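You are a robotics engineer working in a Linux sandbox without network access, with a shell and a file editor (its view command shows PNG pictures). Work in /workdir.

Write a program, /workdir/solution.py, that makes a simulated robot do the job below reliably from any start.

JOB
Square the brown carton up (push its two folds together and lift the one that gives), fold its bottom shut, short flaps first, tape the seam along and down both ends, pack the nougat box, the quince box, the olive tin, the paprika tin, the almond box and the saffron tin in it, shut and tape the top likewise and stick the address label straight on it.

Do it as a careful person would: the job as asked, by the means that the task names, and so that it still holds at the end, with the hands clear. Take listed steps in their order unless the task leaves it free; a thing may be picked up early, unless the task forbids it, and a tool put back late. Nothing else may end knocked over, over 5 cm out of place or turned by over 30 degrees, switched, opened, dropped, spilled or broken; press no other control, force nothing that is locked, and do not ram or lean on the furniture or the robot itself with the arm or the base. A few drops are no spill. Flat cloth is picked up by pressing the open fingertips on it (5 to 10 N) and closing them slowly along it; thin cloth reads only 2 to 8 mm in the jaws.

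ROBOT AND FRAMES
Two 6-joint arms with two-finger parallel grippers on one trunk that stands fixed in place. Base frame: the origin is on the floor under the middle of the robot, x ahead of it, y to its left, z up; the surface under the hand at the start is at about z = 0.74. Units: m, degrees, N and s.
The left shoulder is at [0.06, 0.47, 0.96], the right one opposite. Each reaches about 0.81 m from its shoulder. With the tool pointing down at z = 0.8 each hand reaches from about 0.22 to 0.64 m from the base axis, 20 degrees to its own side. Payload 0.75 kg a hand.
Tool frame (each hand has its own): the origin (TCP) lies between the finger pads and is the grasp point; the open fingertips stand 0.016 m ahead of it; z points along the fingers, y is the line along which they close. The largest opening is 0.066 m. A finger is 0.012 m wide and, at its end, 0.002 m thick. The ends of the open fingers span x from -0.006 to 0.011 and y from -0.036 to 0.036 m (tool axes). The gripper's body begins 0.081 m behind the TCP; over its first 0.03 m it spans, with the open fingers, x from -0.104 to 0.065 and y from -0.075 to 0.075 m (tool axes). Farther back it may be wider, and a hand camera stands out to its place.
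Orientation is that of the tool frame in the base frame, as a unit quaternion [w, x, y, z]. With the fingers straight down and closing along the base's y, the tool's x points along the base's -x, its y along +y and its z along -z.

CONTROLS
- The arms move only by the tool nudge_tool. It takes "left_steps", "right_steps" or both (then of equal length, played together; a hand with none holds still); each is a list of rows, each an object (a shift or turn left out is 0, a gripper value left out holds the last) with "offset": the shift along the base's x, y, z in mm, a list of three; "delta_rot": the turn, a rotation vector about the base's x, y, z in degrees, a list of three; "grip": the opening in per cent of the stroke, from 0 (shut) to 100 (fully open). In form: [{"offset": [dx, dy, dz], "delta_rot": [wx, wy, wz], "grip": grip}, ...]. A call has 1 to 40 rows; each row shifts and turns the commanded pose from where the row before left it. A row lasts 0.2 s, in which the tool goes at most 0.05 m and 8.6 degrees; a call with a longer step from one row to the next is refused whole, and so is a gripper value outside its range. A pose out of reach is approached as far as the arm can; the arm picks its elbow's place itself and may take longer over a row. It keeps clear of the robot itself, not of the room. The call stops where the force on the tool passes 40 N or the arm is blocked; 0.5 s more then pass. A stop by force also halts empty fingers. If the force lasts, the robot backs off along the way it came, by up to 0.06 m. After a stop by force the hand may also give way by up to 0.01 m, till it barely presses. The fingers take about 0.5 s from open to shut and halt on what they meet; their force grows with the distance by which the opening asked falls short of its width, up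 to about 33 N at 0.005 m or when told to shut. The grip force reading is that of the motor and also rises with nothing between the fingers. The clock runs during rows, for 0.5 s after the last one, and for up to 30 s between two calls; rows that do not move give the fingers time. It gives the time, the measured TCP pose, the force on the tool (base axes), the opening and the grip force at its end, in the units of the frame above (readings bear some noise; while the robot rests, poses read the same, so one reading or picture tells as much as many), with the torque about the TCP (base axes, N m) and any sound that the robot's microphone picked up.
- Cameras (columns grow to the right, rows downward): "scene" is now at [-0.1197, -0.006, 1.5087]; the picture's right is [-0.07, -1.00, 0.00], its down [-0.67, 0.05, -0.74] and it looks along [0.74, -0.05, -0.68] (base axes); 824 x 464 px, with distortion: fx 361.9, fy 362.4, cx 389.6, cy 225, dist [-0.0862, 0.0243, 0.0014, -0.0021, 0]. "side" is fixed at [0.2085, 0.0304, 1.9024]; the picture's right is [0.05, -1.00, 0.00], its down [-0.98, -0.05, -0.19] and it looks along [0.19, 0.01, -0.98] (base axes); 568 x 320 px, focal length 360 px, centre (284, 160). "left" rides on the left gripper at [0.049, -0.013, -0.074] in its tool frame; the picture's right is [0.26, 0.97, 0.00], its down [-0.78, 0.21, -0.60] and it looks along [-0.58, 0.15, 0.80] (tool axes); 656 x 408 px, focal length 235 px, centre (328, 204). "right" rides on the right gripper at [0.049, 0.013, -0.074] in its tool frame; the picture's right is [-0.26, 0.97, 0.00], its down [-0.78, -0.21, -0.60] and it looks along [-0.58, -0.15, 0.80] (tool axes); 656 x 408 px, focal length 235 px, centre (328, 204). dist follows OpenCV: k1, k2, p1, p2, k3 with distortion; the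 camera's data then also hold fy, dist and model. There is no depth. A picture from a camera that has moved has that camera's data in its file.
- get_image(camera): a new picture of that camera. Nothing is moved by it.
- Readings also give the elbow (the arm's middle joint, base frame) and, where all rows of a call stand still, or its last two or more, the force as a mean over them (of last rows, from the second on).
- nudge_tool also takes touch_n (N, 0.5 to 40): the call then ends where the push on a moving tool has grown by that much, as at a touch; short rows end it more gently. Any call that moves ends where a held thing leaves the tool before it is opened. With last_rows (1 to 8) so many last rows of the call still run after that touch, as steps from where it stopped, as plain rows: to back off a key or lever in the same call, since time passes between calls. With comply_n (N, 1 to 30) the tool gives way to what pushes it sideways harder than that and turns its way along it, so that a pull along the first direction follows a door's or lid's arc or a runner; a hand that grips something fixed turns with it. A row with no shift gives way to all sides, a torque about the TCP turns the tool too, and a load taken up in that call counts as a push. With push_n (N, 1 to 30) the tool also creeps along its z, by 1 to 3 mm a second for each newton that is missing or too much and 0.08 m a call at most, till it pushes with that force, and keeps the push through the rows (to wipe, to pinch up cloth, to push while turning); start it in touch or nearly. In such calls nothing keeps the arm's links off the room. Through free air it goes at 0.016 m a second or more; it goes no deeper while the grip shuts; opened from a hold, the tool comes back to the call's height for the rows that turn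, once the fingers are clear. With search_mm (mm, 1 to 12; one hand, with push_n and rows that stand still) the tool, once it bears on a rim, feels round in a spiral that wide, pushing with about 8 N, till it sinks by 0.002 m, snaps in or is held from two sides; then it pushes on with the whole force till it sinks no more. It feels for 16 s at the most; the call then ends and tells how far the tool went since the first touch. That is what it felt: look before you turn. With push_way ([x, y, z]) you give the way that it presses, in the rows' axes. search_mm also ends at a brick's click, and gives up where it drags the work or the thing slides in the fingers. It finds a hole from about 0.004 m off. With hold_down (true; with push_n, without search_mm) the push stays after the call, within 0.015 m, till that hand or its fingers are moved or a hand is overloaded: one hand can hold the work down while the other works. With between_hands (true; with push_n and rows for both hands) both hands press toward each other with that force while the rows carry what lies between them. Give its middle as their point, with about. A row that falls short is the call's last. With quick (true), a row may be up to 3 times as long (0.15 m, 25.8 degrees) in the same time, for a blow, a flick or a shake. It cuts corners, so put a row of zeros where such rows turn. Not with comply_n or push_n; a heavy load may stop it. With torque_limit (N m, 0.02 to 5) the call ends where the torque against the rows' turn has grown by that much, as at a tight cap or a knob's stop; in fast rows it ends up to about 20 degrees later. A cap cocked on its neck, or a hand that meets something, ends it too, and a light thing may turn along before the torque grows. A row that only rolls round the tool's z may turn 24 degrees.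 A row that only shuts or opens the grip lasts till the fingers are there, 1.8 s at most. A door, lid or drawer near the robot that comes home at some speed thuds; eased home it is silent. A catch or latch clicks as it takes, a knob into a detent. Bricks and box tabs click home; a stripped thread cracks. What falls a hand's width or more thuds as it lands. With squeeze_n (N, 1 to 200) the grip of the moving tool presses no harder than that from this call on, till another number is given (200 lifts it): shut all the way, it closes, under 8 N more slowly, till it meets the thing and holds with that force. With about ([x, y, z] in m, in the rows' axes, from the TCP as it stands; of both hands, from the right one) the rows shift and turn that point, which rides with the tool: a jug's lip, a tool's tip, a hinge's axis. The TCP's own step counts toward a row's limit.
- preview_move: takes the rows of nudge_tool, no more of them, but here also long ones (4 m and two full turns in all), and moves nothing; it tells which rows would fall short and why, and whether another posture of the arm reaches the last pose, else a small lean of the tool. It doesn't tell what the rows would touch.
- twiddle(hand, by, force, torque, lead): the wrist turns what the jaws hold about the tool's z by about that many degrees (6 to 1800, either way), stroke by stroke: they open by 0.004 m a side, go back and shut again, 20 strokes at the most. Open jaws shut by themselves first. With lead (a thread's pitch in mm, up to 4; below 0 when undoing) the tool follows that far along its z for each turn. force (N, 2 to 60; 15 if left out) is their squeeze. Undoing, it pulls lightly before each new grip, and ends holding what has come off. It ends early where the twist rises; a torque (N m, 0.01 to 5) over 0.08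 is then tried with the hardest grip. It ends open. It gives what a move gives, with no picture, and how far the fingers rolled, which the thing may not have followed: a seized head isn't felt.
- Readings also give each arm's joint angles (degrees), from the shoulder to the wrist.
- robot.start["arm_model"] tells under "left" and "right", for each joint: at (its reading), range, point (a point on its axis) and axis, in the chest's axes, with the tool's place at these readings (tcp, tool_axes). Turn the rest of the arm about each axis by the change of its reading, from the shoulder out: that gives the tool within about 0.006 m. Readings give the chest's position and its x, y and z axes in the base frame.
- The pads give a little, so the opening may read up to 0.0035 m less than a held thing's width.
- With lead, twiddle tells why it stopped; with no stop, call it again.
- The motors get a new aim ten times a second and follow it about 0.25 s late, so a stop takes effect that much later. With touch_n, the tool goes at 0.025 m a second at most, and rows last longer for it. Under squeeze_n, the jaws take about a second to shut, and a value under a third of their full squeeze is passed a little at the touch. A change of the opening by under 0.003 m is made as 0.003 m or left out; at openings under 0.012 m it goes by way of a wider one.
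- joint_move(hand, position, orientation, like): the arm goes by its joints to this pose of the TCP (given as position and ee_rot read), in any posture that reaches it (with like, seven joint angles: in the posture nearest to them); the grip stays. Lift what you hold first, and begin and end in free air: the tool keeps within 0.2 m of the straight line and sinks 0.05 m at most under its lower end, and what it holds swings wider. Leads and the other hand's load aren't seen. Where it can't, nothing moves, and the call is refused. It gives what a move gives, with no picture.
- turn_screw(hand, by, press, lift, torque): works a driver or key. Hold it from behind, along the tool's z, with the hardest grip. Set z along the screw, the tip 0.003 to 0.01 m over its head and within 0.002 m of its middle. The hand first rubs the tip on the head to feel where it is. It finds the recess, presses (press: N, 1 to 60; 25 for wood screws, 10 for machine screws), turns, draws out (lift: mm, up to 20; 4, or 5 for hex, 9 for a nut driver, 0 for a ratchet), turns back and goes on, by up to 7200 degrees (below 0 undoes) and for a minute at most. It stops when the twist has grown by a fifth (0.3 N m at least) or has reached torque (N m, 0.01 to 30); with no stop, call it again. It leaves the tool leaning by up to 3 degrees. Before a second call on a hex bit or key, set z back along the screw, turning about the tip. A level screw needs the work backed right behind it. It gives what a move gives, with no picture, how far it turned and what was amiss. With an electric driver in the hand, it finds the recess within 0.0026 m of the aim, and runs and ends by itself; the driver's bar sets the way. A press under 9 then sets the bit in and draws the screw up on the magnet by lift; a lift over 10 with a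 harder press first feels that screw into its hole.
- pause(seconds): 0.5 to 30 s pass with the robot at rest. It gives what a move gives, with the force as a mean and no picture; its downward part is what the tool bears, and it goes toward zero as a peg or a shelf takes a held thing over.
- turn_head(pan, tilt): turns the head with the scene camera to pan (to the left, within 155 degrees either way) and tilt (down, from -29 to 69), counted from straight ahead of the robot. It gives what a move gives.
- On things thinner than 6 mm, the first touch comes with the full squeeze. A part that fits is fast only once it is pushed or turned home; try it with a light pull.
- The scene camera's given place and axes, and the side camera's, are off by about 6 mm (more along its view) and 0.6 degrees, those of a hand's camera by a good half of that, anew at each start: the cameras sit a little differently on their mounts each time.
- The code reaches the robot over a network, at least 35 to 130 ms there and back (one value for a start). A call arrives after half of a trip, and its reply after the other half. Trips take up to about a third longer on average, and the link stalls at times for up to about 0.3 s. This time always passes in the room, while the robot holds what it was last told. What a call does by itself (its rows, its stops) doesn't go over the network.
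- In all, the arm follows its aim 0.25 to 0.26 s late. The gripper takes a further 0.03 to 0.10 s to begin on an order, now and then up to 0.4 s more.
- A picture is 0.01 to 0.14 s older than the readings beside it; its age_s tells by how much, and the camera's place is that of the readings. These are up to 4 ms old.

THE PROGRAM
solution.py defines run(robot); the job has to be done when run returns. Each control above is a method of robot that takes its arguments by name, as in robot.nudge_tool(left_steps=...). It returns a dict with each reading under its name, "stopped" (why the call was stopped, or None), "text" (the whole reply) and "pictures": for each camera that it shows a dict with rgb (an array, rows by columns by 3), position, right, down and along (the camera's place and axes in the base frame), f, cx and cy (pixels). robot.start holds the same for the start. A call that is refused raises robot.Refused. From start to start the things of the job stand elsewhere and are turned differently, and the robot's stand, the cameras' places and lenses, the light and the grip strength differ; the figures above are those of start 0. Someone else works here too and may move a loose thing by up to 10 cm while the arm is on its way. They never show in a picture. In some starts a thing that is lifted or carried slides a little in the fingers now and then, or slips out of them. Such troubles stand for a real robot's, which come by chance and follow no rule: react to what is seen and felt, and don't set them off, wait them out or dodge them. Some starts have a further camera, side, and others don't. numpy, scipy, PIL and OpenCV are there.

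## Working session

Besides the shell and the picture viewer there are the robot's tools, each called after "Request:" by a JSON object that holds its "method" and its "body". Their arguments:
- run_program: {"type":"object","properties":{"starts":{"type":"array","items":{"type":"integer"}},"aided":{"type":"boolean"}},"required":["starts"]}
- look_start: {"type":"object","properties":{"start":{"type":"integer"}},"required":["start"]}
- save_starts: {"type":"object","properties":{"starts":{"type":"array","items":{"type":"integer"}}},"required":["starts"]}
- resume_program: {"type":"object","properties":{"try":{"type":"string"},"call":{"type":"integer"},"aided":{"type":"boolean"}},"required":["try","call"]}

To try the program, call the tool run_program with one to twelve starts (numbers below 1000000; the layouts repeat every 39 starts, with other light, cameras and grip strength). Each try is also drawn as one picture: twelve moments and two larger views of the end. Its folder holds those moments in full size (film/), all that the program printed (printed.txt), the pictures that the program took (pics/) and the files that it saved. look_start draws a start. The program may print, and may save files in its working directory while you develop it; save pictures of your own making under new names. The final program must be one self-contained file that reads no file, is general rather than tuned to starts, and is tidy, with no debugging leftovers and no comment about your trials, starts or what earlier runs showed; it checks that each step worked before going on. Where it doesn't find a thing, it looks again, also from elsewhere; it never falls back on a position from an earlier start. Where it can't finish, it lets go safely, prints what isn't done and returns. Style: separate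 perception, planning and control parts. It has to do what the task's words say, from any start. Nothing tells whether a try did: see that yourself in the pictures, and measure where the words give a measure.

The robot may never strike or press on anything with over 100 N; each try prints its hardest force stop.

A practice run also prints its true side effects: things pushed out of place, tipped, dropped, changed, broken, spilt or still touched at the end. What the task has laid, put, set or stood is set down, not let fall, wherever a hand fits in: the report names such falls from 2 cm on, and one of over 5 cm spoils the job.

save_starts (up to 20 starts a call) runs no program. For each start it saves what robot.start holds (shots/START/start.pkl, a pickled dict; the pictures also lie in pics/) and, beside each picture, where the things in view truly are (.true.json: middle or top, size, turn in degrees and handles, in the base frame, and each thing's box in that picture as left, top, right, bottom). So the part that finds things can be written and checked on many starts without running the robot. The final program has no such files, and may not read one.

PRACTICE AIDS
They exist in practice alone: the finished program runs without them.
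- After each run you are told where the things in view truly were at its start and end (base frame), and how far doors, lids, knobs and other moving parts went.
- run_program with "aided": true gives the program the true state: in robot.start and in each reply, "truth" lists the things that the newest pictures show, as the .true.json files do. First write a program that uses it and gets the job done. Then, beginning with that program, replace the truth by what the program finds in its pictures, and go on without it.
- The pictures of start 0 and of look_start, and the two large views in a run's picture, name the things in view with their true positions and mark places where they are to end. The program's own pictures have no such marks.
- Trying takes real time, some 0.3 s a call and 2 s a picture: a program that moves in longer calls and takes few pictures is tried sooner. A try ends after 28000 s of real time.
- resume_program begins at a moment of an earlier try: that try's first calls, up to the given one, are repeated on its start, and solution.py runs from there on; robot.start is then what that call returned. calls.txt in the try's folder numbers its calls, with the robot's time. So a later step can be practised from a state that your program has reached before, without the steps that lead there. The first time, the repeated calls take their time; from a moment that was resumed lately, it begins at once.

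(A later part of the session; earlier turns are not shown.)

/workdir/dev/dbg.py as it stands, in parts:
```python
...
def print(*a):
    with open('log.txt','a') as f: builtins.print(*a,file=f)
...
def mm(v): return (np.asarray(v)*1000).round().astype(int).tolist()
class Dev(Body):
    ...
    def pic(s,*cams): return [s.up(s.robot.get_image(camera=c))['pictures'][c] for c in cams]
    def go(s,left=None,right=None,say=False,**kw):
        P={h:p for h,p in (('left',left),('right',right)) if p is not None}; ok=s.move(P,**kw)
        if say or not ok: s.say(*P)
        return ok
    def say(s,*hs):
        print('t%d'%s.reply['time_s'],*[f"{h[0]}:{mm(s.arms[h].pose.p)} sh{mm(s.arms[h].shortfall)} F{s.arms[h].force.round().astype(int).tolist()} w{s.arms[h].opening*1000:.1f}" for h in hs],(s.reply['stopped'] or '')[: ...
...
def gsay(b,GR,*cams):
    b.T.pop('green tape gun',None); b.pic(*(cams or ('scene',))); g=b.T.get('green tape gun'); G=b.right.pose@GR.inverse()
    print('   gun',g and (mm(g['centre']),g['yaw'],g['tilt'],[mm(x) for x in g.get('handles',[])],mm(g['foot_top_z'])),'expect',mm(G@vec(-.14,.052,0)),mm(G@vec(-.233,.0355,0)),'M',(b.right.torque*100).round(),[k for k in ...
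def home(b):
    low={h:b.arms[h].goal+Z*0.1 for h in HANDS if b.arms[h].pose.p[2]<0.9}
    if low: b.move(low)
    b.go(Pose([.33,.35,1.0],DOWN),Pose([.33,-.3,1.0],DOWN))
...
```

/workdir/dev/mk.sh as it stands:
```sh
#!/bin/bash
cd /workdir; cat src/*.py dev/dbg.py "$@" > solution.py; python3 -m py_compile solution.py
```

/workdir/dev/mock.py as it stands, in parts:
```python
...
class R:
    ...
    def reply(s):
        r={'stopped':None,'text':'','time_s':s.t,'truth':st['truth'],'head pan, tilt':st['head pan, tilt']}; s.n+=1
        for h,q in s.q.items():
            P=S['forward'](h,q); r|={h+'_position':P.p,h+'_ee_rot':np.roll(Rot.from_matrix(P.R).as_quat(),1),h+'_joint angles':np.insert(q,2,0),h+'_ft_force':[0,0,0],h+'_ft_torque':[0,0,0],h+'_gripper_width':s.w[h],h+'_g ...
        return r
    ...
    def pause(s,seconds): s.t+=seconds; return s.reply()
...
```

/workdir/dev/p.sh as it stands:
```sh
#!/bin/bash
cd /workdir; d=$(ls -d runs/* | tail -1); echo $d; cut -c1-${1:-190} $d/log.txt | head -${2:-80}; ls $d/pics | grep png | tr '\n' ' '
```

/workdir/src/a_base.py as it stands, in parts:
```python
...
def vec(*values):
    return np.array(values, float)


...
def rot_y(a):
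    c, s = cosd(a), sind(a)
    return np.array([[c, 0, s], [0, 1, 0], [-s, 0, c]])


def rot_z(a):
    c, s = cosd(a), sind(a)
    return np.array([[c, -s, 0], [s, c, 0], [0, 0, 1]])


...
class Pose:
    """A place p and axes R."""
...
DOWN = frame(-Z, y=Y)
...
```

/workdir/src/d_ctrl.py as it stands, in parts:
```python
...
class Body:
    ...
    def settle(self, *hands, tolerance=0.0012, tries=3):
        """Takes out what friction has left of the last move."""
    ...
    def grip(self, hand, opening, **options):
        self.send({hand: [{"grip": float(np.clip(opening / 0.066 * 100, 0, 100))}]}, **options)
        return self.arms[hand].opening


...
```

View /workdir/tmp/a.png

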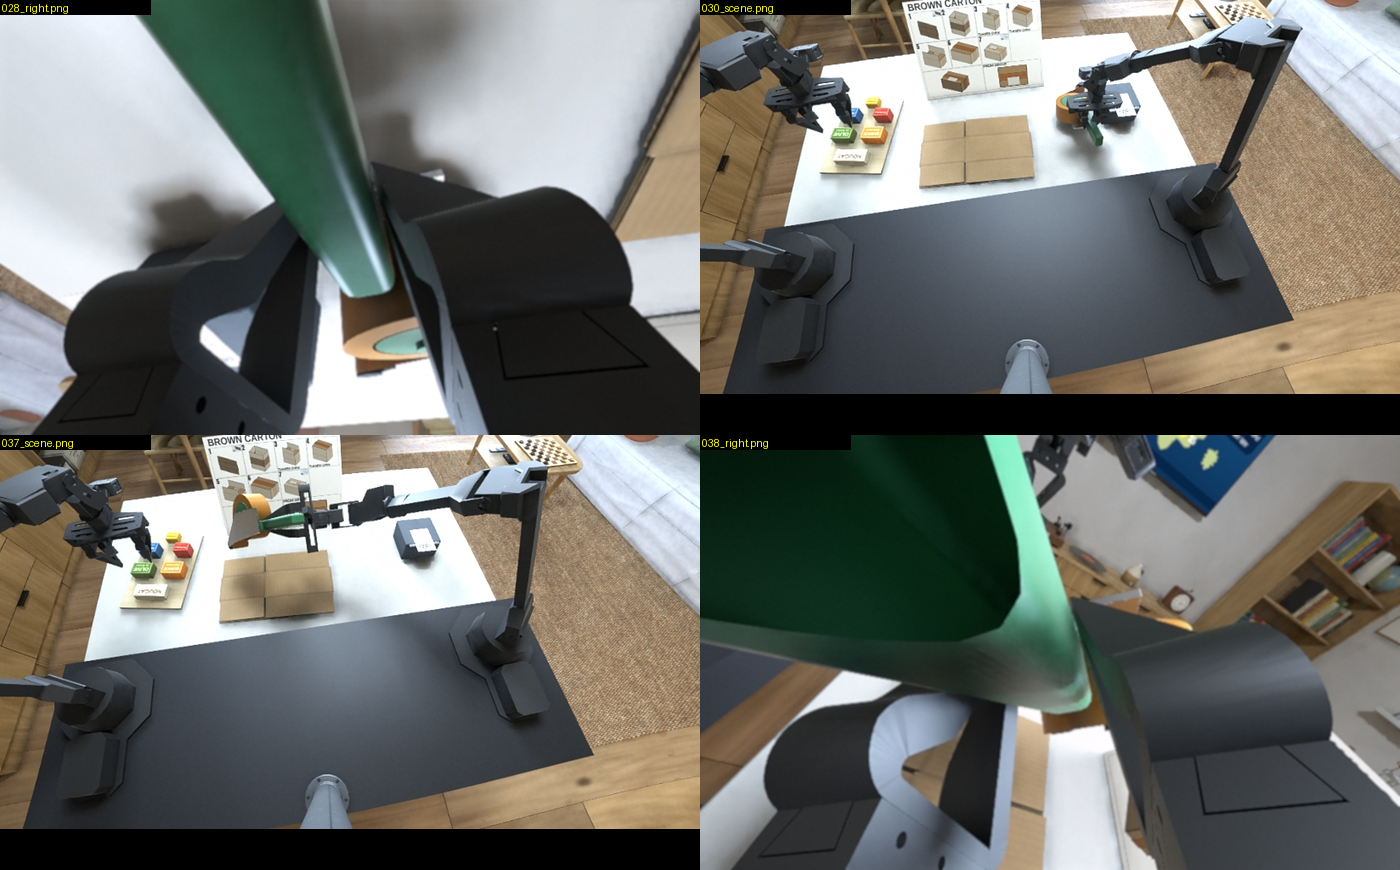

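```bash
cd /workdir && cat > tmp/e.py <<'EOF'
def run(robot):
    b=Dev(robot); home(b); g={'centre':[0.424,-0.265,0.769],'yaw':0.}
    for x,z,beta,flip in ((-.034,0,0,0),(-.034,-.006,0,0),(-.034,-.011,0,0),(-.036,-.003,25,0),(-.038,-.004,42,0),(-.038,-.009,42,0)):
        G=Pose(vec(*g['centre'][:2],0.769),rot_z(g['yaw']))@Pose(vec(.14,-.052,0),np.eye(3)); GR=Pose(vec(x-.14,.0355,z),rot_y(-beta)@DOWN); P=G@GR; back=-P.R[:,2]
        b.go(right=P+back*0.06,grip={'right':0.036}); b.go(right=P+back*0.03); b.go(right=P); b.settle('right'); print(x,z,beta,mm(b.right.shortfall),b.grip('right',0),b.reply['right_grip_force'])
        b.go(right=P+Z*0.045,step=0.008,free=False); robot.pause(seconds=1.5); b.say('right'); gsay(b,GR)
        if beta==0 and z==0:
            for d in (0.01,-0.01,0.01,-0.01): b.go(right=b.right.goal+Z*d,free=False); b.say('right')
        b.go(right=P,step=0.01,free=False); b.grip('right',0.036); b.go(right=P+back*0.06); b.pic('scene'); g=b.T.get('green tape gun',g)
EOF
dev/mk.sh tmp/e.py && python3 dev/mock.py
```

```text
mock ok 77 calls 75 s []
```

Request:
{"method": "resume_program", "body": {"try": "019_start17", "call": 10, "aided": true}}

```text
start 17: the program ran to its end; ended at 106 s after 88 calls; force stops 0; side effects: none; picture: runs/026_start17/film.png
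truly, at the start (base frame, m): brown carton middle [0.406, 0.068, 0.742], turned -90.0 degrees; nougat box middle [0.415, 0.449, 0.762], turned 79.0 degrees; brown carton inside top [0.363, 0.068, 0.813], turned -90.0 degrees; quince box middle [0.484, 0.383, 0.767], turned 79.0 degrees; olive tin middle [0.503, 0.485, 0.765], turned 79.0 degrees; paprika tin middle [0.56, 0.358, 0.77], turned 79.0 degrees; almond box middle [0.582, 0.469, 0.768], turned 79.0 degrees; saffron tin middle [0.634, 0.401, 0.762], turned 79.0 degrees; address label middle [0.437, -0.415, 0.815], turned -90.0 degrees; brown carton back bottom flap middle [0.322, -0.072, 0.751], turned to 0.0 degrees (shut 90.0, open 0.0); brown carton front bottom flap middle [0.322, 0.068, 0.742], turned to 0.0 degrees (shut 90.0, open 0.0); brown carton left bottom flap middle [0.326, 0.103, 0.748], turned to 0.0 degrees (shut 90.0, open 0.0); brown carton back wall middle [0.405, -0.072, 0.751], turned to 178.0 degrees (shut 90.0, open 0.0); brown carton left wall middle [0.406, 0.103, 0.748], turned to 2.0 degrees (shut 90.0, open 0.0); goods board middle [0.513, 0.43, 0.745], turned 79.0 degrees; brown carton back top flap middle [0.489, -0.072, 0.751], turned to 0.0 degrees (shut 90.0, open 0.0)
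truly, at the end (base frame, m): brown carton middle [0.392, 0.134, 0.742], turned -94.0 degrees; nougat box middle [0.415, 0.449, 0.762], turned 79.0 degrees; brown carton inside top [0.35, 0.137, 0.813], turned -94.0 degrees; quince box middle [0.484, 0.383, 0.767], turned 79.0 degrees; olive tin middle [0.503, 0.485, 0.765], turned 79.0 degrees; paprika tin middle [0.56, 0.358, 0.77], turned 79.0 degrees; almond box middle [0.582, 0.469, 0.768], turned 79.0 degrees; saffron tin middle [0.634, 0.401, 0.762], turned 79.0 degrees; address label middle [0.437, -0.415, 0.815], turned -90.0 degrees; green tape gun middle [0.449, -0.267, 0.769], turned -1.0 degrees; label feeder middle [0.475, -0.415, 0.777], turned -90.0 degrees; brown carton right wall middle [0.381, -0.041, 0.744], turned to 2.0 degrees (shut 90.0, open 0.0); brown carton right top flap middle [0.461, -0.045, 0.744], turned to -0.0 degrees (shut 90.0, open 0.0); brown carton back wall middle [0.383, -0.005, 0.751], turned to 178.0 degrees (shut 90.0, open 0.0); brown carton back bottom flap middle [0.3, 0.0, 0.751], turned to 0.0 degrees (shut 90.0, open 0.0); brown carton back top flap middle [0.467, -0.011, 0.751], turned to 0.0 degrees (shut 90.0, open 0.0)
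truly, parts that move: brown carton back bottom flap turns from 90 (shut) to 0 (open) degrees: 0 at the start, 0 to 0 on the way, 0 at the end; brown carton front bottom flap turns from 90 (shut) to 0 (open) degrees: 0 at the start, 0 to 0 on the way, 0 at the end; brown carton left bottom flap turns from 90 (shut) to 0 (open) degrees: 0 at the start, 0 to 0 on the way, 0 at the end; brown carton back wall turns from 90 (shut) to 0 (open) degrees: 178 at the start, 178 to 178 on the way, 178 at the end; brown carton left wall turns from 90 (shut) to 0 (open) degrees: 2 at the start, 2 to 2 on the way, 2 at the end; brown carton back top flap turns from 90 (shut) to 0 (open) degrees: 0 at the start, 0 to 0 on the way, 0 at the end; brown carton right wall turns from 90 (shut) to 0 (open) degrees: 2 at the start, 2 to 2 on the way, 2 at the end; brown carton left top flap turns from 90 (shut) to 0 (open) degrees: 0 at the start, 0 to 0 on the way, 0 at the end
```

```bash
cd /workdir && dev/p.sh 200
```

```text
runs/026_start17
-0.034 0 0 [-1, -2, 0] 0.0218 33.2
t29 r:[386, -282, 809] sh[4, 0, 5] F[1, 1, -6] w21.8  
   gun ([425, -263, 804], 0.0, 10, [[334, -281, 821]], [747, 860]) expect [420, -265, 808] [327, -282, 810] M [-7. 21. -3.] []
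t32 r:[386, -281, 820] sh[4, 0, 4] F[0, 1, -6] w21.8  
t33 r:[386, -282, 811] sh[4, 0, 3] F[0, -1, 0] w21.8  
t34 r:[387, -281, 820] sh[3, -1, 4] F[0, 0, -6] w21.8  
t35 r:[388, -280, 814] sh[2, -1, 0] F[0, 1, 0] w21.8  
-0.034 -0.006 0 [0, 0, 0] 0.0218 33.0
t44 r:[387, -283, 804] sh[2, 3, 4] F[1, 0, -6] w21.8  
   gun ([427, -265, 801], 0.0, 13, [[337, -283, 822]], [737, 865]) expect [421, -266, 810] [328, -283, 811] M [-4. 22.  6.] []
-0.034 -0.011 0 [-3, -1, -2] 0.0218 33.2
t57 r:[385, -281, 794] sh[8, 1, 9] F[0, 0, -6] w21.8  
   gun ([427, -263, 795], 0.0, 11, [[335, -281, 812]], [737, 852]) expect [419, -265, 803] [326, -282, 806] M [-11.  22.  -3.] []
-0.036 -0.003 25 [2, 3, 2] 0.0218 32.6
t72 r:[389, -275, 808] sh[2, 2, 3] F[1, 0, -6] w21.8  
   gun ([429, -259, 812], -1.0, 3, [[336, -275, 817]], [775, 849]) expect [425, -259, 811] [332, -275, 812] M [-6. 25.  2.] []
-0.038 -0.004 42 [0, 1, 1] 0.0218 33.0
t86 r:[386, -279, 803] sh[4, 2, 7] F[1, 2, -7] w21.8  
   gun ([430, -263, 810], 0.0, 3, [[337, -281, 805]], [772, 848]) expect [424, -263, 806] [331, -279, 808] M [-9. 27. -4.] []
-0.038 -0.009 42 [-1, 0, 0] 0.0216 32.9
t99 r:[393, -284, 798] sh[6, 4, 7] F[2, 2, -8] w21.6  
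   gun ([441, -268, 810], 0.0, 5, [[347, -285, 802]], [767, 852]) expect [431, -268, 806] [338, -283, 808] M [-11.  23.  -4.] []
029_scene.png 038_scene.png 047_scene.png 051_scene.png 062_scene.png 066_scene.png 077_scene.png 081_scene.png 092_scene.png 096_scene.png 107_scene.png 111_scene.png 
```

```bash
cd /workdir; ls; ls src dev tmp runs; cat src/a_base.py src/d_ctrl.py
```

```text
__pycache__
dev
pics
runs
shots
solution.py
src
start0
tmp
dev:
ana.py
calfit.py
camfit.py
dbg.py
kin.py
lib0.py
lib1.py
mk.sh
mock.py
mont.py
p.sh
top.py
vis0.py

runs:
003_start0
004_start0
005_start11
006_start17
007_start17
008_start17
009_start17
010_start17
011_start17
012_start17
013_start17
014_start17
015_start17
015_start3
016_start17
016_start3
016_start5
017_start17
017_start3
018_start17
019_start17
020_start17
021_start17
022_start17
023_start17
024_start17
025_start17
026_start17

src:
a_base.py
d_ctrl.py

tmp:
a.png
b.png
c.png
cal_017_start17_left.pkl
cal_017_start17_right.pkl
cal_017_start3_left.pkl
cal_017_start3_right.pkl
e.py
f.py
f2.py
k.py
m0.png
m1.png
ov_left.png
ov_right.png
sum.py
"""Squares a flat carton up, shuts and tapes it, packs it, and labels it, with two soft arms."""
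import itertools

import cv2
import numpy as np
from scipy.ndimage import map_coordinates
from scipy.optimize import least_squares
from scipy.spatial.transform import Rotation

# ======================================================================================
# Geometry and the arms' kinematics (metres and degrees)
# ======================================================================================

X, Y, Z = np.eye(3)
HANDS = ("left", "right")


class Failure(Exception):
    """A step cannot be done."""


def vec(*values):
    return np.array(values, float)


def norm(v):
    return float(np.linalg.norm(v))


def unit(v):
    return np.asarray(v, float) / max(norm(v), 1e-12)


def cross(a, b):
    return vec(a[1] * b[2] - a[2] * b[1], a[2] * b[0] - a[0] * b[2], a[0] * b[1] - a[1] * b[0])


def cosd(a):
    return np.cos(np.radians(a))


def sind(a):
    return np.sin(np.radians(a))


def atan2d(y, x):
    return np.degrees(np.arctan2(y, x))


def wrap(a, period=360.0):
    return (a + period / 2) % period - period / 2


def heading(yaw):
    return vec(cosd(yaw), sind(yaw), 0)


def rot_x(a):
    c, s = cosd(a), sind(a)
    return np.array([[1, 0, 0], [0, c, -s], [0, s, c]])


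def rot_y(a):
    c, s = cosd(a), sind(a)
    return np.array([[c, 0, s], [0, 1, 0], [-s, 0, c]])


def rot_z(a):
    c, s = cosd(a), sind(a)
    return np.array([[c, -s, 0], [s, c, 0], [0, 0, 1]])


def from_rotvec(w):
    return Rotation.from_rotvec(np.radians(w)).as_matrix()


def to_rotvec(R):
    return np.degrees(Rotation.from_matrix(R).as_rotvec())


def rot(axis, angle):
    return from_rotvec(unit(axis) * angle)


def frame(z, y=None, x=None):
    """Axes with this z, and with y or x as near as can be to the one given."""
    z = unit(z)
    if y is not None:
        y = unit(y - z * (y @ z))
        return np.column_stack([cross(y, z), y, z])
    x = unit(x - z * (x @ z))
    return np.column_stack([x, cross(z, x), z])


class Pose:
    """A place p and axes R."""

    def __init__(self, p, R):
        self.p, self.R = np.asarray(p, float), R

    def __matmul__(self, other):
        if isinstance(other, Pose):
            return Pose(self.p + self.R @ other.p, self.R @ other.R)
        return np.asarray(other, float) @ self.R.T + self.p

    def __add__(self, shift):
        return Pose(self.p + shift, self.R)

    def __sub__(self, shift):
        return Pose(self.p - shift, self.R)

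    def inverse(self):
        return Pose(-self.R.T @ self.p, self.R.T)

    def turned(self, R, about):
        return Pose(about + R @ (self.p - about), R @ self.R)

    def gap(self, other):
        return norm(other.p - self.p), norm(to_rotvec(other.R @ self.R.T))

    def towards(self, other, part):
        turn = from_rotvec(to_rotvec(other.R @ self.R.T) * part)
        return Pose(self.p + (other.p - self.p) * part, turn @ self.R)


UPPER_ARM, FOREARM, HAND_LENGTH, ELBOW_SKEW = 0.3058, 0.300, 0.1997, 11.28
SHOULDER = {"left": vec(0.06, 0.47, 0.96), "right": vec(0.06, -0.47, 0.96)}
MIRROR = {"left": -1, "right": 1}
JOINT_RANGE = np.array([[-175, 175], [-104, 70], [2, 178], [-175, 175], [-105, 126], [-175, 175]], float)
WRIST_TO_TOOL = np.array([[0, 0, 1], [0, 1, 0], [-1, 0, 0]], float)
TIP = 0.016
DOWN = frame(-Z, y=Y)


def arm_chain(hand, q):
    """The tool's pose, the elbow, the wrist and the six joint axes."""
    m = MIRROR[hand]
    R1 = rot_z(m * q[0])
    R2 = R1 @ rot_y(q[1] + ELBOW_SKEW - 90)
    R3 = R2 @ rot_y(q[2] - ELBOW_SKEW)
    R4 = R3 @ rot_x(m * q[3])
    R6 = R4 @ rot_y(q[4]) @ rot_x(m * q[5])
    elbow = SHOULDER[hand] + R2[:, 0] * UPPER_ARM
    wrist = elbow + R3[:, 0] * FOREARM
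    axes = np.array([m * Z, R1[:, 1], R1[:, 1], m * R3[:, 0], R4[:, 1], m * R6[:, 0]])
    return Pose(wrist + R6[:, 0] * HAND_LENGTH, R6 @ WRIST_TO_TOOL), elbow, wrist, axes


def forward(hand, q):
    return arm_chain(hand, q)[0]


def inverse(hand, pose, near=None):
    """Joint angles for a pose (elbow up), continuing from `near`; None out of reach."""
    m = MIRROR[hand]
    d = pose.p - pose.R[:, 2] * HAND_LENGTH - SHOULDER[hand]
    span = norm(d)
    if not 0.1 < span < UPPER_ARM + FOREARM - 1e-4:
        return None
    swing = atan2d(d[1], d[0])
    bend = np.degrees(np.arccos((span ** 2 - UPPER_ARM ** 2 - FOREARM ** 2) / (2 * UPPER_ARM * FOREARM)))
    rise = atan2d(d[2], np.hypot(d[0], d[1])) + atan2d(FOREARM * sind(bend), UPPER_ARM + FOREARM * cosd(bend))
    M = (rot_z(swing) @ rot_y(bend - rise)).T @ pose.R @ WRIST_TO_TOOL.T
    q = vec(m * swing, 90 - rise - ELBOW_SKEW, bend + ELBOW_SKEW, m * atan2d(M[1, 0], -M[2, 0]),
            np.degrees(np.arccos(np.clip(M[0, 0], -1, 1))), m * atan2d(M[0, 1], M[0, 2]))
    if near is None:
        return q
    flipped = q * vec(1, 1, 1, 1, -1, 1) + vec(0, 0, 0, 180, 0, 180)
    return min((near + wrap(c - near) for c in (q, flipped)), key=lambda c: norm(c - near))


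def joint_margin(q):
    if q is None:
        return -99.0
    return float(np.minimum(q - JOINT_RANGE[:, 0], JOINT_RANGE[:, 1] - q).min())


def at_tips(point, R, ahead=TIP):
    """The tool's pose that has the middle between the fingertips at this point."""
    return Pose(point - R[:, 2] * ahead, R)


# ======================================================================================
# Control: soft arms with friction, aimed so that they come to rest where wanted
# ======================================================================================

FRICTION_BAND = vec(0.27, 0.28, 0.33, 0.17, 0.17, 0.39)
ROWS_PER_CALL = 40


class Arm:
    """What is known of one arm: its readings, their zero errors, and what it was last told."""

    def __init__(self, hand, reply):
        self.hand = hand
        self.zero = np.zeros(6)
        self.read(reply)
        self.resync()

    def read(self, reply):
        h = self.hand
        w, x, y, z = reply[h + "_ee_rot"]
        told = Pose(reply[h + "_position"], Rotation.from_quat([x, y, z, w]).as_matrix())
        coarse = np.delete(np.array(reply[h + "_joint angles"], float), 2)
        fine = inverse(h, told, coarse)
        self.q = fine if fine is not None and np.abs(fine - coarse).max() < 0.15 else coarse
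        self.force = np.array(reply[h + "_ft_force"], float)
        self.torque = np.array(reply[h + "_ft_torque"], float)
        self.opening = reply[h + "_gripper_width"]

    def resync(self):
        """Takes the arm's present place for the one that is wanted."""
        self.wanted = self.q.copy()
        self.way = np.zeros(6)
        self.aim = self.q - self.sag(self.q)
        self.doubt = 1.0

    @property
    def pose(self):
        return forward(self.hand, self.q + self.zero)

    @property
    def goal(self):
        return forward(self.hand, self.wanted + self.zero)

    @property
    def shortfall(self):
        return self.goal.p - self.pose.p

    def sag(self, q):
        """How far the arm's weight bends each joint."""
        tool, elbow, wrist, axes = arm_chain(self.hand, q)
        middle = wrist + 0.1 * tool.R[:, 2]
        shoulder = SHOULDER[self.hand]

        def lever(joint, origin, point):
            return cross(axes[joint], point - origin)[2]

        return -vec(0, 1.9 * lever(1, shoulder, elbow) + 1.7 * lever(1, shoulder, middle),
                    2.0 * lever(2, elbow, middle), 5.3 * lever(3, wrist, middle), 3.0 * lever(4, wrist, middle), 0)

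    def joints_along(self, poses):
        path, q = [], self.wanted + self.zero
        for pose in poses:
            q = inverse(self.hand, pose, q)
            if joint_margin(q) < -2:
                raise Failure(f"the {self.hand} arm does not reach {pose.p.round(3)}")
            path.append(q - self.zero)
        return path

    def row_to(self, q):
        """The row that brings the joints to q, ahead of them by their friction and sag."""
        sag = self.sag(q)
        self.way = np.clip(self.way + (q - self.wanted) / 0.1, -1, 1)
        aim = q - sag + self.way * (FRICTION_BAND + 0.45 * np.abs(sag))
        aim = np.clip(aim, JOINT_RANGE[:, 0] - 1, JOINT_RANGE[:, 1] + 1)
        old, new = forward(self.hand, self.aim), forward(self.hand, aim)
        self.wanted, self.aim = q, aim
        return {"offset": ((new.p - old.p) * 1000).tolist(), "delta_rot": to_rotvec(new.R @ old.R.T).tolist()}

    def learn(self, gain):
        """In free air, what is left between wanted and read tells where the aim truly is."""
        self.aim = self.aim + max(gain, self.doubt) * np.clip(self.q - self.wanted, -3, 3)
        self.doubt *= 0.5


class Body:
    """Moves both arms through true poses."""

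    def __init__(self, robot):
        self.robot = robot
        self.arms = {h: Arm(h, robot.start) for h in HANDS}
        self.left, self.right = self.arms["left"], self.arms["right"]
        self.reply = robot.start

    def take(self, reply):
        self.reply = reply
        for arm in self.arms.values():
            arm.read(reply)
        return reply

    def send(self, rows, **options):
        """Plays rows; False if a force or an obstacle stopped them."""
        count = len(next(iter(rows.values())))
        for first in range(0, count, ROWS_PER_CALL):
            steps = {h + "_steps": r[first:first + ROWS_PER_CALL] for h, r in rows.items()}
            if self.take(self.robot.nudge_tool(**steps, **options))["stopped"]:
                for h in rows:
                    self.arms[h].resync()
                return False
        return True

    def move(self, paths, step=0.032, turn=6.0, grip=None, free=True, rest=0, **options):
        """paths: for each hand a pose or a list of poses, passed in step with the other hand's."""
        paths = {h: p if isinstance(p, list) else [p] for h, p in paths.items()}
        dense = {h: [] for h in paths}
        last = {h: self.arms[h].goal for h in paths}
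        for i in range(max(map(len, paths.values()))):
            ahead = {h: p[min(i, len(p) - 1)] for h, p in paths.items()}
            gaps = np.array([last[h].gap(ahead[h]) for h in paths])
            count = max(1, int(np.ceil((gaps / (step, turn)).max() - 1e-6)))
            for h in paths:
                dense[h] += [last[h].towards(ahead[h], (k + 1) / count) for k in range(count)]
            last = ahead
        return self.play({h: self.arms[h].joints_along(dense[h]) for h in paths}, grip, free, rest, **options)

    def play(self, joints, grip=None, free=True, rest=0, **options):
        rows = {h: [self.arms[h].row_to(q) for q in path] + [{} for _ in range(rest)] for h, path in joints.items()}
        rows = within_limits(rows)
        for h, opening in (grip or {}).items():
            rows[h][0]["grip"] = float(np.clip(opening / 0.066 * 100, 0, 100))
        done = self.send(rows, **options)
        if done and free:
            for h in joints:
                self.arms[h].learn(0.35)
        return done

    def settle(self, *hands, tolerance=0.0012, tries=3):
        """Takes out what friction has left of the last move."""
        for _ in range(tries):
            rows = {}
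            for h in hands:
                arm = self.arms[h]
                if norm(arm.shortfall) > tolerance:
                    miss = arm.wanted - arm.q
                    arm.way = np.where(np.abs(miss) > 0.08, np.sign(miss), arm.way)
                    rows[h] = [arm.row_to(arm.wanted)]
            if not rows or not self.send(within_limits(rows)):
                return
            for h in rows:
                self.arms[h].learn(0.7)

    def grip(self, hand, opening, **options):
        self.send({hand: [{"grip": float(np.clip(opening / 0.066 * 100, 0, 100))}]}, **options)
        return self.arms[hand].opening


def within_limits(rows):
    """Splits rows that are longer than the robot allows."""
    out = {h: [] for h in rows}
    for together in zip(*rows.values()):
        size = max(max(norm(r.get("offset", 0)) / 49, norm(r.get("delta_rot", 0)) / 8.4) for r in together)
        parts = max(1, int(np.ceil(size)))
        for h, row in zip(rows, together):
            out[h] += [{key: [x / parts for x in value] for key, value in row.items()} for _ in range(parts)]
    return out
```

```bash
cd /workdir; cat dev/dbg.py dev/mk.sh dev/p.sh dev/mock.py; cat tmp/e.py
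```

```text
import builtins, pickle, time
np.set_printoptions(precision=1, suppress=True, linewidth=200)
def print(*a):
    with open('log.txt','a') as f: builtins.print(*a,file=f)
ZERO17={'left':vec(0.5,-0.12,0.23,-0.62,-0.96,1.46),'right':vec(-1.44,-0.19,-0.09,2.77,0.99,-0.55)}
def mm(v): return (np.asarray(v)*1000).round().astype(int).tolist()
class Dev(Body):
    def __init__(s,robot,zero=ZERO17):
        super().__init__(robot); s.T={}; s.up(robot.start)
        for h in HANDS: s.arms[h].zero=zero[h].copy()
    def up(s,r):
        for t in r.get('truth') or []: s.T[t['name']]=t
        return r
    def pic(s,*cams): return [s.up(s.robot.get_image(camera=c))['pictures'][c] for c in cams]
    def go(s,left=None,right=None,say=False,**kw):
        P={h:p for h,p in (('left',left),('right',right)) if p is not None}; ok=s.move(P,**kw)
        if say or not ok: s.say(*P)
        return ok
    def say(s,*hs):
        print('t%d'%s.reply['time_s'],*[f"{h[0]}:{mm(s.arms[h].pose.p)} sh{mm(s.arms[h].shortfall)} F{s.arms[h].force.round().astype(int).tolist()} w{s.arms[h].opening*1000:.1f}" for h in hs],(s.reply['stopped'] or '')[:90],s.reply.get('sound') or '')
    def state(s,*cams):
        s.T={}; s.pic(*(cams or ('side',))); c=s.T.get('brown carton')
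        print('   C',c and (mm(c['centre']),c['yaw'],c['tilt']),' '.join(sorted(''.join(w[0] for w in n[13:].split())+':%d'%t['now'] for n,t in s.T.items() if 'now' in t and (t['now'] or 'wall' in n))))
def cf(b):
    c=b.T['brown carton']; C=np.array(c['centre']); C[2]=0.74; u=heading(c['yaw']); return C,u,cross(Z,u)
KP=[]
def kplog(b,*hs):
    for h in hs:
        a=b.arms[h]; KP.append((h,a.q.copy(),a.aim.copy(),a.wanted.copy(),a.force.copy(),a.torque.copy()))
    pickle.dump(KP,open('kp.pkl','wb'))
CAMR={h:np.array([[.26*s,.97,0],[-.78,.21*s,-.6],[-.58,.15*s,.8]]).T for h,s in (('left',1),('right',-1))}
def look_at(b,h,target,eye):
    """tool pose with the camera at eye, target in the upper middle of the picture; best roll for the joints"""
    best=None; d=unit(target-eye); s=1 if h=='left' else -1; q0=b.arms[h].q
    a=unit(CAMR[h]@vec(0,-0.35,1))
    for roll in range(0,360,15):
        R=frame(d,x=heading(roll)+Z*0.01)@frame(a,x=X).T; P=Pose(eye-R@vec(.049,-.013*s,-.074),R); q=inverse(h,P)
        if joint_margin(q)>3 and q[4]>15 and (P@vec(0,0,.016))[2]>0.80 and (P@vec(-.104,0,-.09))[2]>0.84:
            c=abs(q[3])+0.5*abs(q[5])
            if best is None or c<best[0]: best=(c,P)
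def jgo(b,h,P,**k):
    a=b.arms[h]; q=inverse(h,P)-a.zero; n=int(np.ceil(max(np.abs(q-a.wanted).max()/7,a.goal.gap(P)[0]/0.035,1)))
    return b.play({h:[a.wanted+(q-a.wanted)*(i+1)/n for i in range(n)]},**k)
SHOTS=[]
def shot(b,h):
    p=b.pic(h)[0]; SHOTS.append((h,b.arms[h].q.copy(),p)); pickle.dump(SHOTS,open('shots.pkl','wb')); return p
def gunpose(p,phi,t=-X):
    n=-t*cosd(phi)-Z*sind(phi); up=-t*sind(phi)+Z*cosd(phi); return Pose(p,np.c_[n,up,cross(n,up)])
def gsay(b,GR,*cams):
    b.T.pop('green tape gun',None); b.pic(*(cams or ('scene',))); g=b.T.get('green tape gun'); G=b.right.pose@GR.inverse()
    print('   gun',g and (mm(g['centre']),g['yaw'],g['tilt'],[mm(x) for x in g.get('handles',[])],mm(g['foot_top_z'])),'expect',mm(G@vec(-.14,.052,0)),mm(G@vec(-.233,.0355,0)),'M',(b.right.torque*100).round(),[k for k in b.T if 'tape' in k and 'gun' not in k])
def home(b):
    low={h:b.arms[h].goal+Z*0.1 for h in HANDS if b.arms[h].pose.p[2]<0.9}
    if low: b.move(low)
    b.go(Pose([.33,.35,1.0],DOWN),Pose([.33,-.3,1.0],DOWN))
def both(h,P):
    q=inverse(h,P)
    return None if q is None else [c.round().astype(int).tolist() for c in (q,wrap(q*vec(1,1,1,1,-1,1)+vec(0,0,0,180,0,180)))]
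#!/bin/bash
cd /workdir; cat src/*.py dev/dbg.py "$@" > solution.py; python3 -m py_compile solution.py
#!/bin/bash
cd /workdir; d=$(ls -d runs/* | tail -1); echo $d; cut -c1-${1:-190} $d/log.txt | head -${2:-80}; ls $d/pics | grep png | tr '\n' ' '
"""kinematic dry run of solution.py: mock.py START"""
import sys,os,json,pickle,glob,runpy,numpy as np
from scipy.spatial.transform import Rotation as Rot
S=runpy.run_path('/workdir/solution.py'); s=sys.argv[1] if len(sys.argv)>1 else '17'
st=pickle.load(open(f'/workdir/shots/{s}/start.pkl','rb')); T={}
for f in glob.glob(f'/workdir/shots/{s}/pics/*.true.json'):
    for t in json.load(open(f))['things']: T[t['name']]=t
if s=='17' and len(sys.argv)>2: T['brown carton'].update(eval(sys.argv[2]))
T.setdefault('green tape gun',{'name':'green tape gun','centre':[0.424,-0.265,0.769],'yaw':0.0,'tilt':0,'foot_top_z':[0,0]})
st['truth']=list(T.values())
class Refused(Exception): pass
class R:
    Refused=Refused
    def __init__(s):
        s.start=st; s.t=0; s.w={h:.066 for h in S['HANDS']}; s.n=0
        s.q={h:np.delete(st[h+'_joint angles'],2) for h in S['HANDS']}; s.P={h:S['forward'](h,s.q[h]) for h in S['HANDS']}
    def reply(s):
        r={'stopped':None,'text':'','time_s':s.t,'truth':st['truth'],'head pan, tilt':st['head pan, tilt']}; s.n+=1
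        for h,q in s.q.items():
            P=S['forward'](h,q); r|={h+'_position':P.p,h+'_ee_rot':np.roll(Rot.from_matrix(P.R).as_quat(),1),h+'_joint angles':np.insert(q,2,0),h+'_ft_force':[0,0,0],h+'_ft_torque':[0,0,0],h+'_gripper_width':s.w[h],h+'_grip_force':0,h+'_mean force':[0,0,0]}
        return r
    def nudge_tool(s,left_steps=None,right_steps=None,**k):
        if left_steps and right_steps: assert len(left_steps)==len(right_steps)
        for h,rows in (('left',left_steps),('right',right_steps)):
            for r in rows or []:
                d=np.array(r.get('offset',[0,0,0]))/1000; w=np.array(r.get('delta_rot',[0,0,0.])); assert np.linalg.norm(d)<=.05 and np.linalg.norm(w)<=8.6 and len(rows)<=40
                s.P[h]=S['Pose'](s.P[h].p+d,S['from_rotvec'](w)@s.P[h].R); q=S['inverse'](h,s.P[h],s.q[h])
                if q is not None: s.q[h]=q
                if 'grip' in r: s.w[h]=r['grip']*.00066
        s.t+=.5+.2*len(left_steps or right_steps); return s.reply()
    def pause(s,seconds): s.t+=seconds; return s.reply()
    def turn_head(s,pan,tilt): return s.reply()
    def get_image(s,camera): return {'pictures':{camera:st['pictures'][camera]},'truth':st['truth'],'stopped':None}
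os.makedirs('/tmp/mock',exist_ok=True); os.chdir('/tmp/mock'); open('log.txt','w').close(); r=R(); S['run'](r); print('mock ok',r.n,'calls',round(r.t),'s', [l.strip()[:150] for l in open('log.txt') if l.startswith(('none','!!'))])
def run(robot):
    b=Dev(robot); home(b); g={'centre':[0.424,-0.265,0.769],'yaw':0.}
    for x,z,beta,flip in ((-.034,0,0,0),(-.034,-.006,0,0),(-.034,-.011,0,0),(-.036,-.003,25,0),(-.038,-.004,42,0),(-.038,-.009,42,0)):
        G=Pose(vec(*g['centre'][:2],0.769),rot_z(g['yaw']))@Pose(vec(.14,-.052,0),np.eye(3)); GR=Pose(vec(x-.14,.0355,z),rot_y(-beta)@DOWN); P=G@GR; back=-P.R[:,2]
        b.go(right=P+back*0.06,grip={'right':0.036}); b.go(right=P+back*0.03); b.go(right=P); b.settle('right'); print(x,z,beta,mm(b.right.shortfall),b.grip('right',0),b.reply['right_grip_force'])
        b.go(right=P+Z*0.045,step=0.008,free=False); robot.pause(seconds=1.5); b.say('right'); gsay(b,GR)
        if beta==0 and z==0:
            for d in (0.01,-0.01,0.01,-0.01): b.go(right=b.right.goal+Z*d,free=False); b.say('right')
        b.go(right=P,step=0.01,free=False); b.grip('right',0.036); b.go(right=P+back*0.06); b.pic('scene'); g=b.T.get('green tape gun',g)
```

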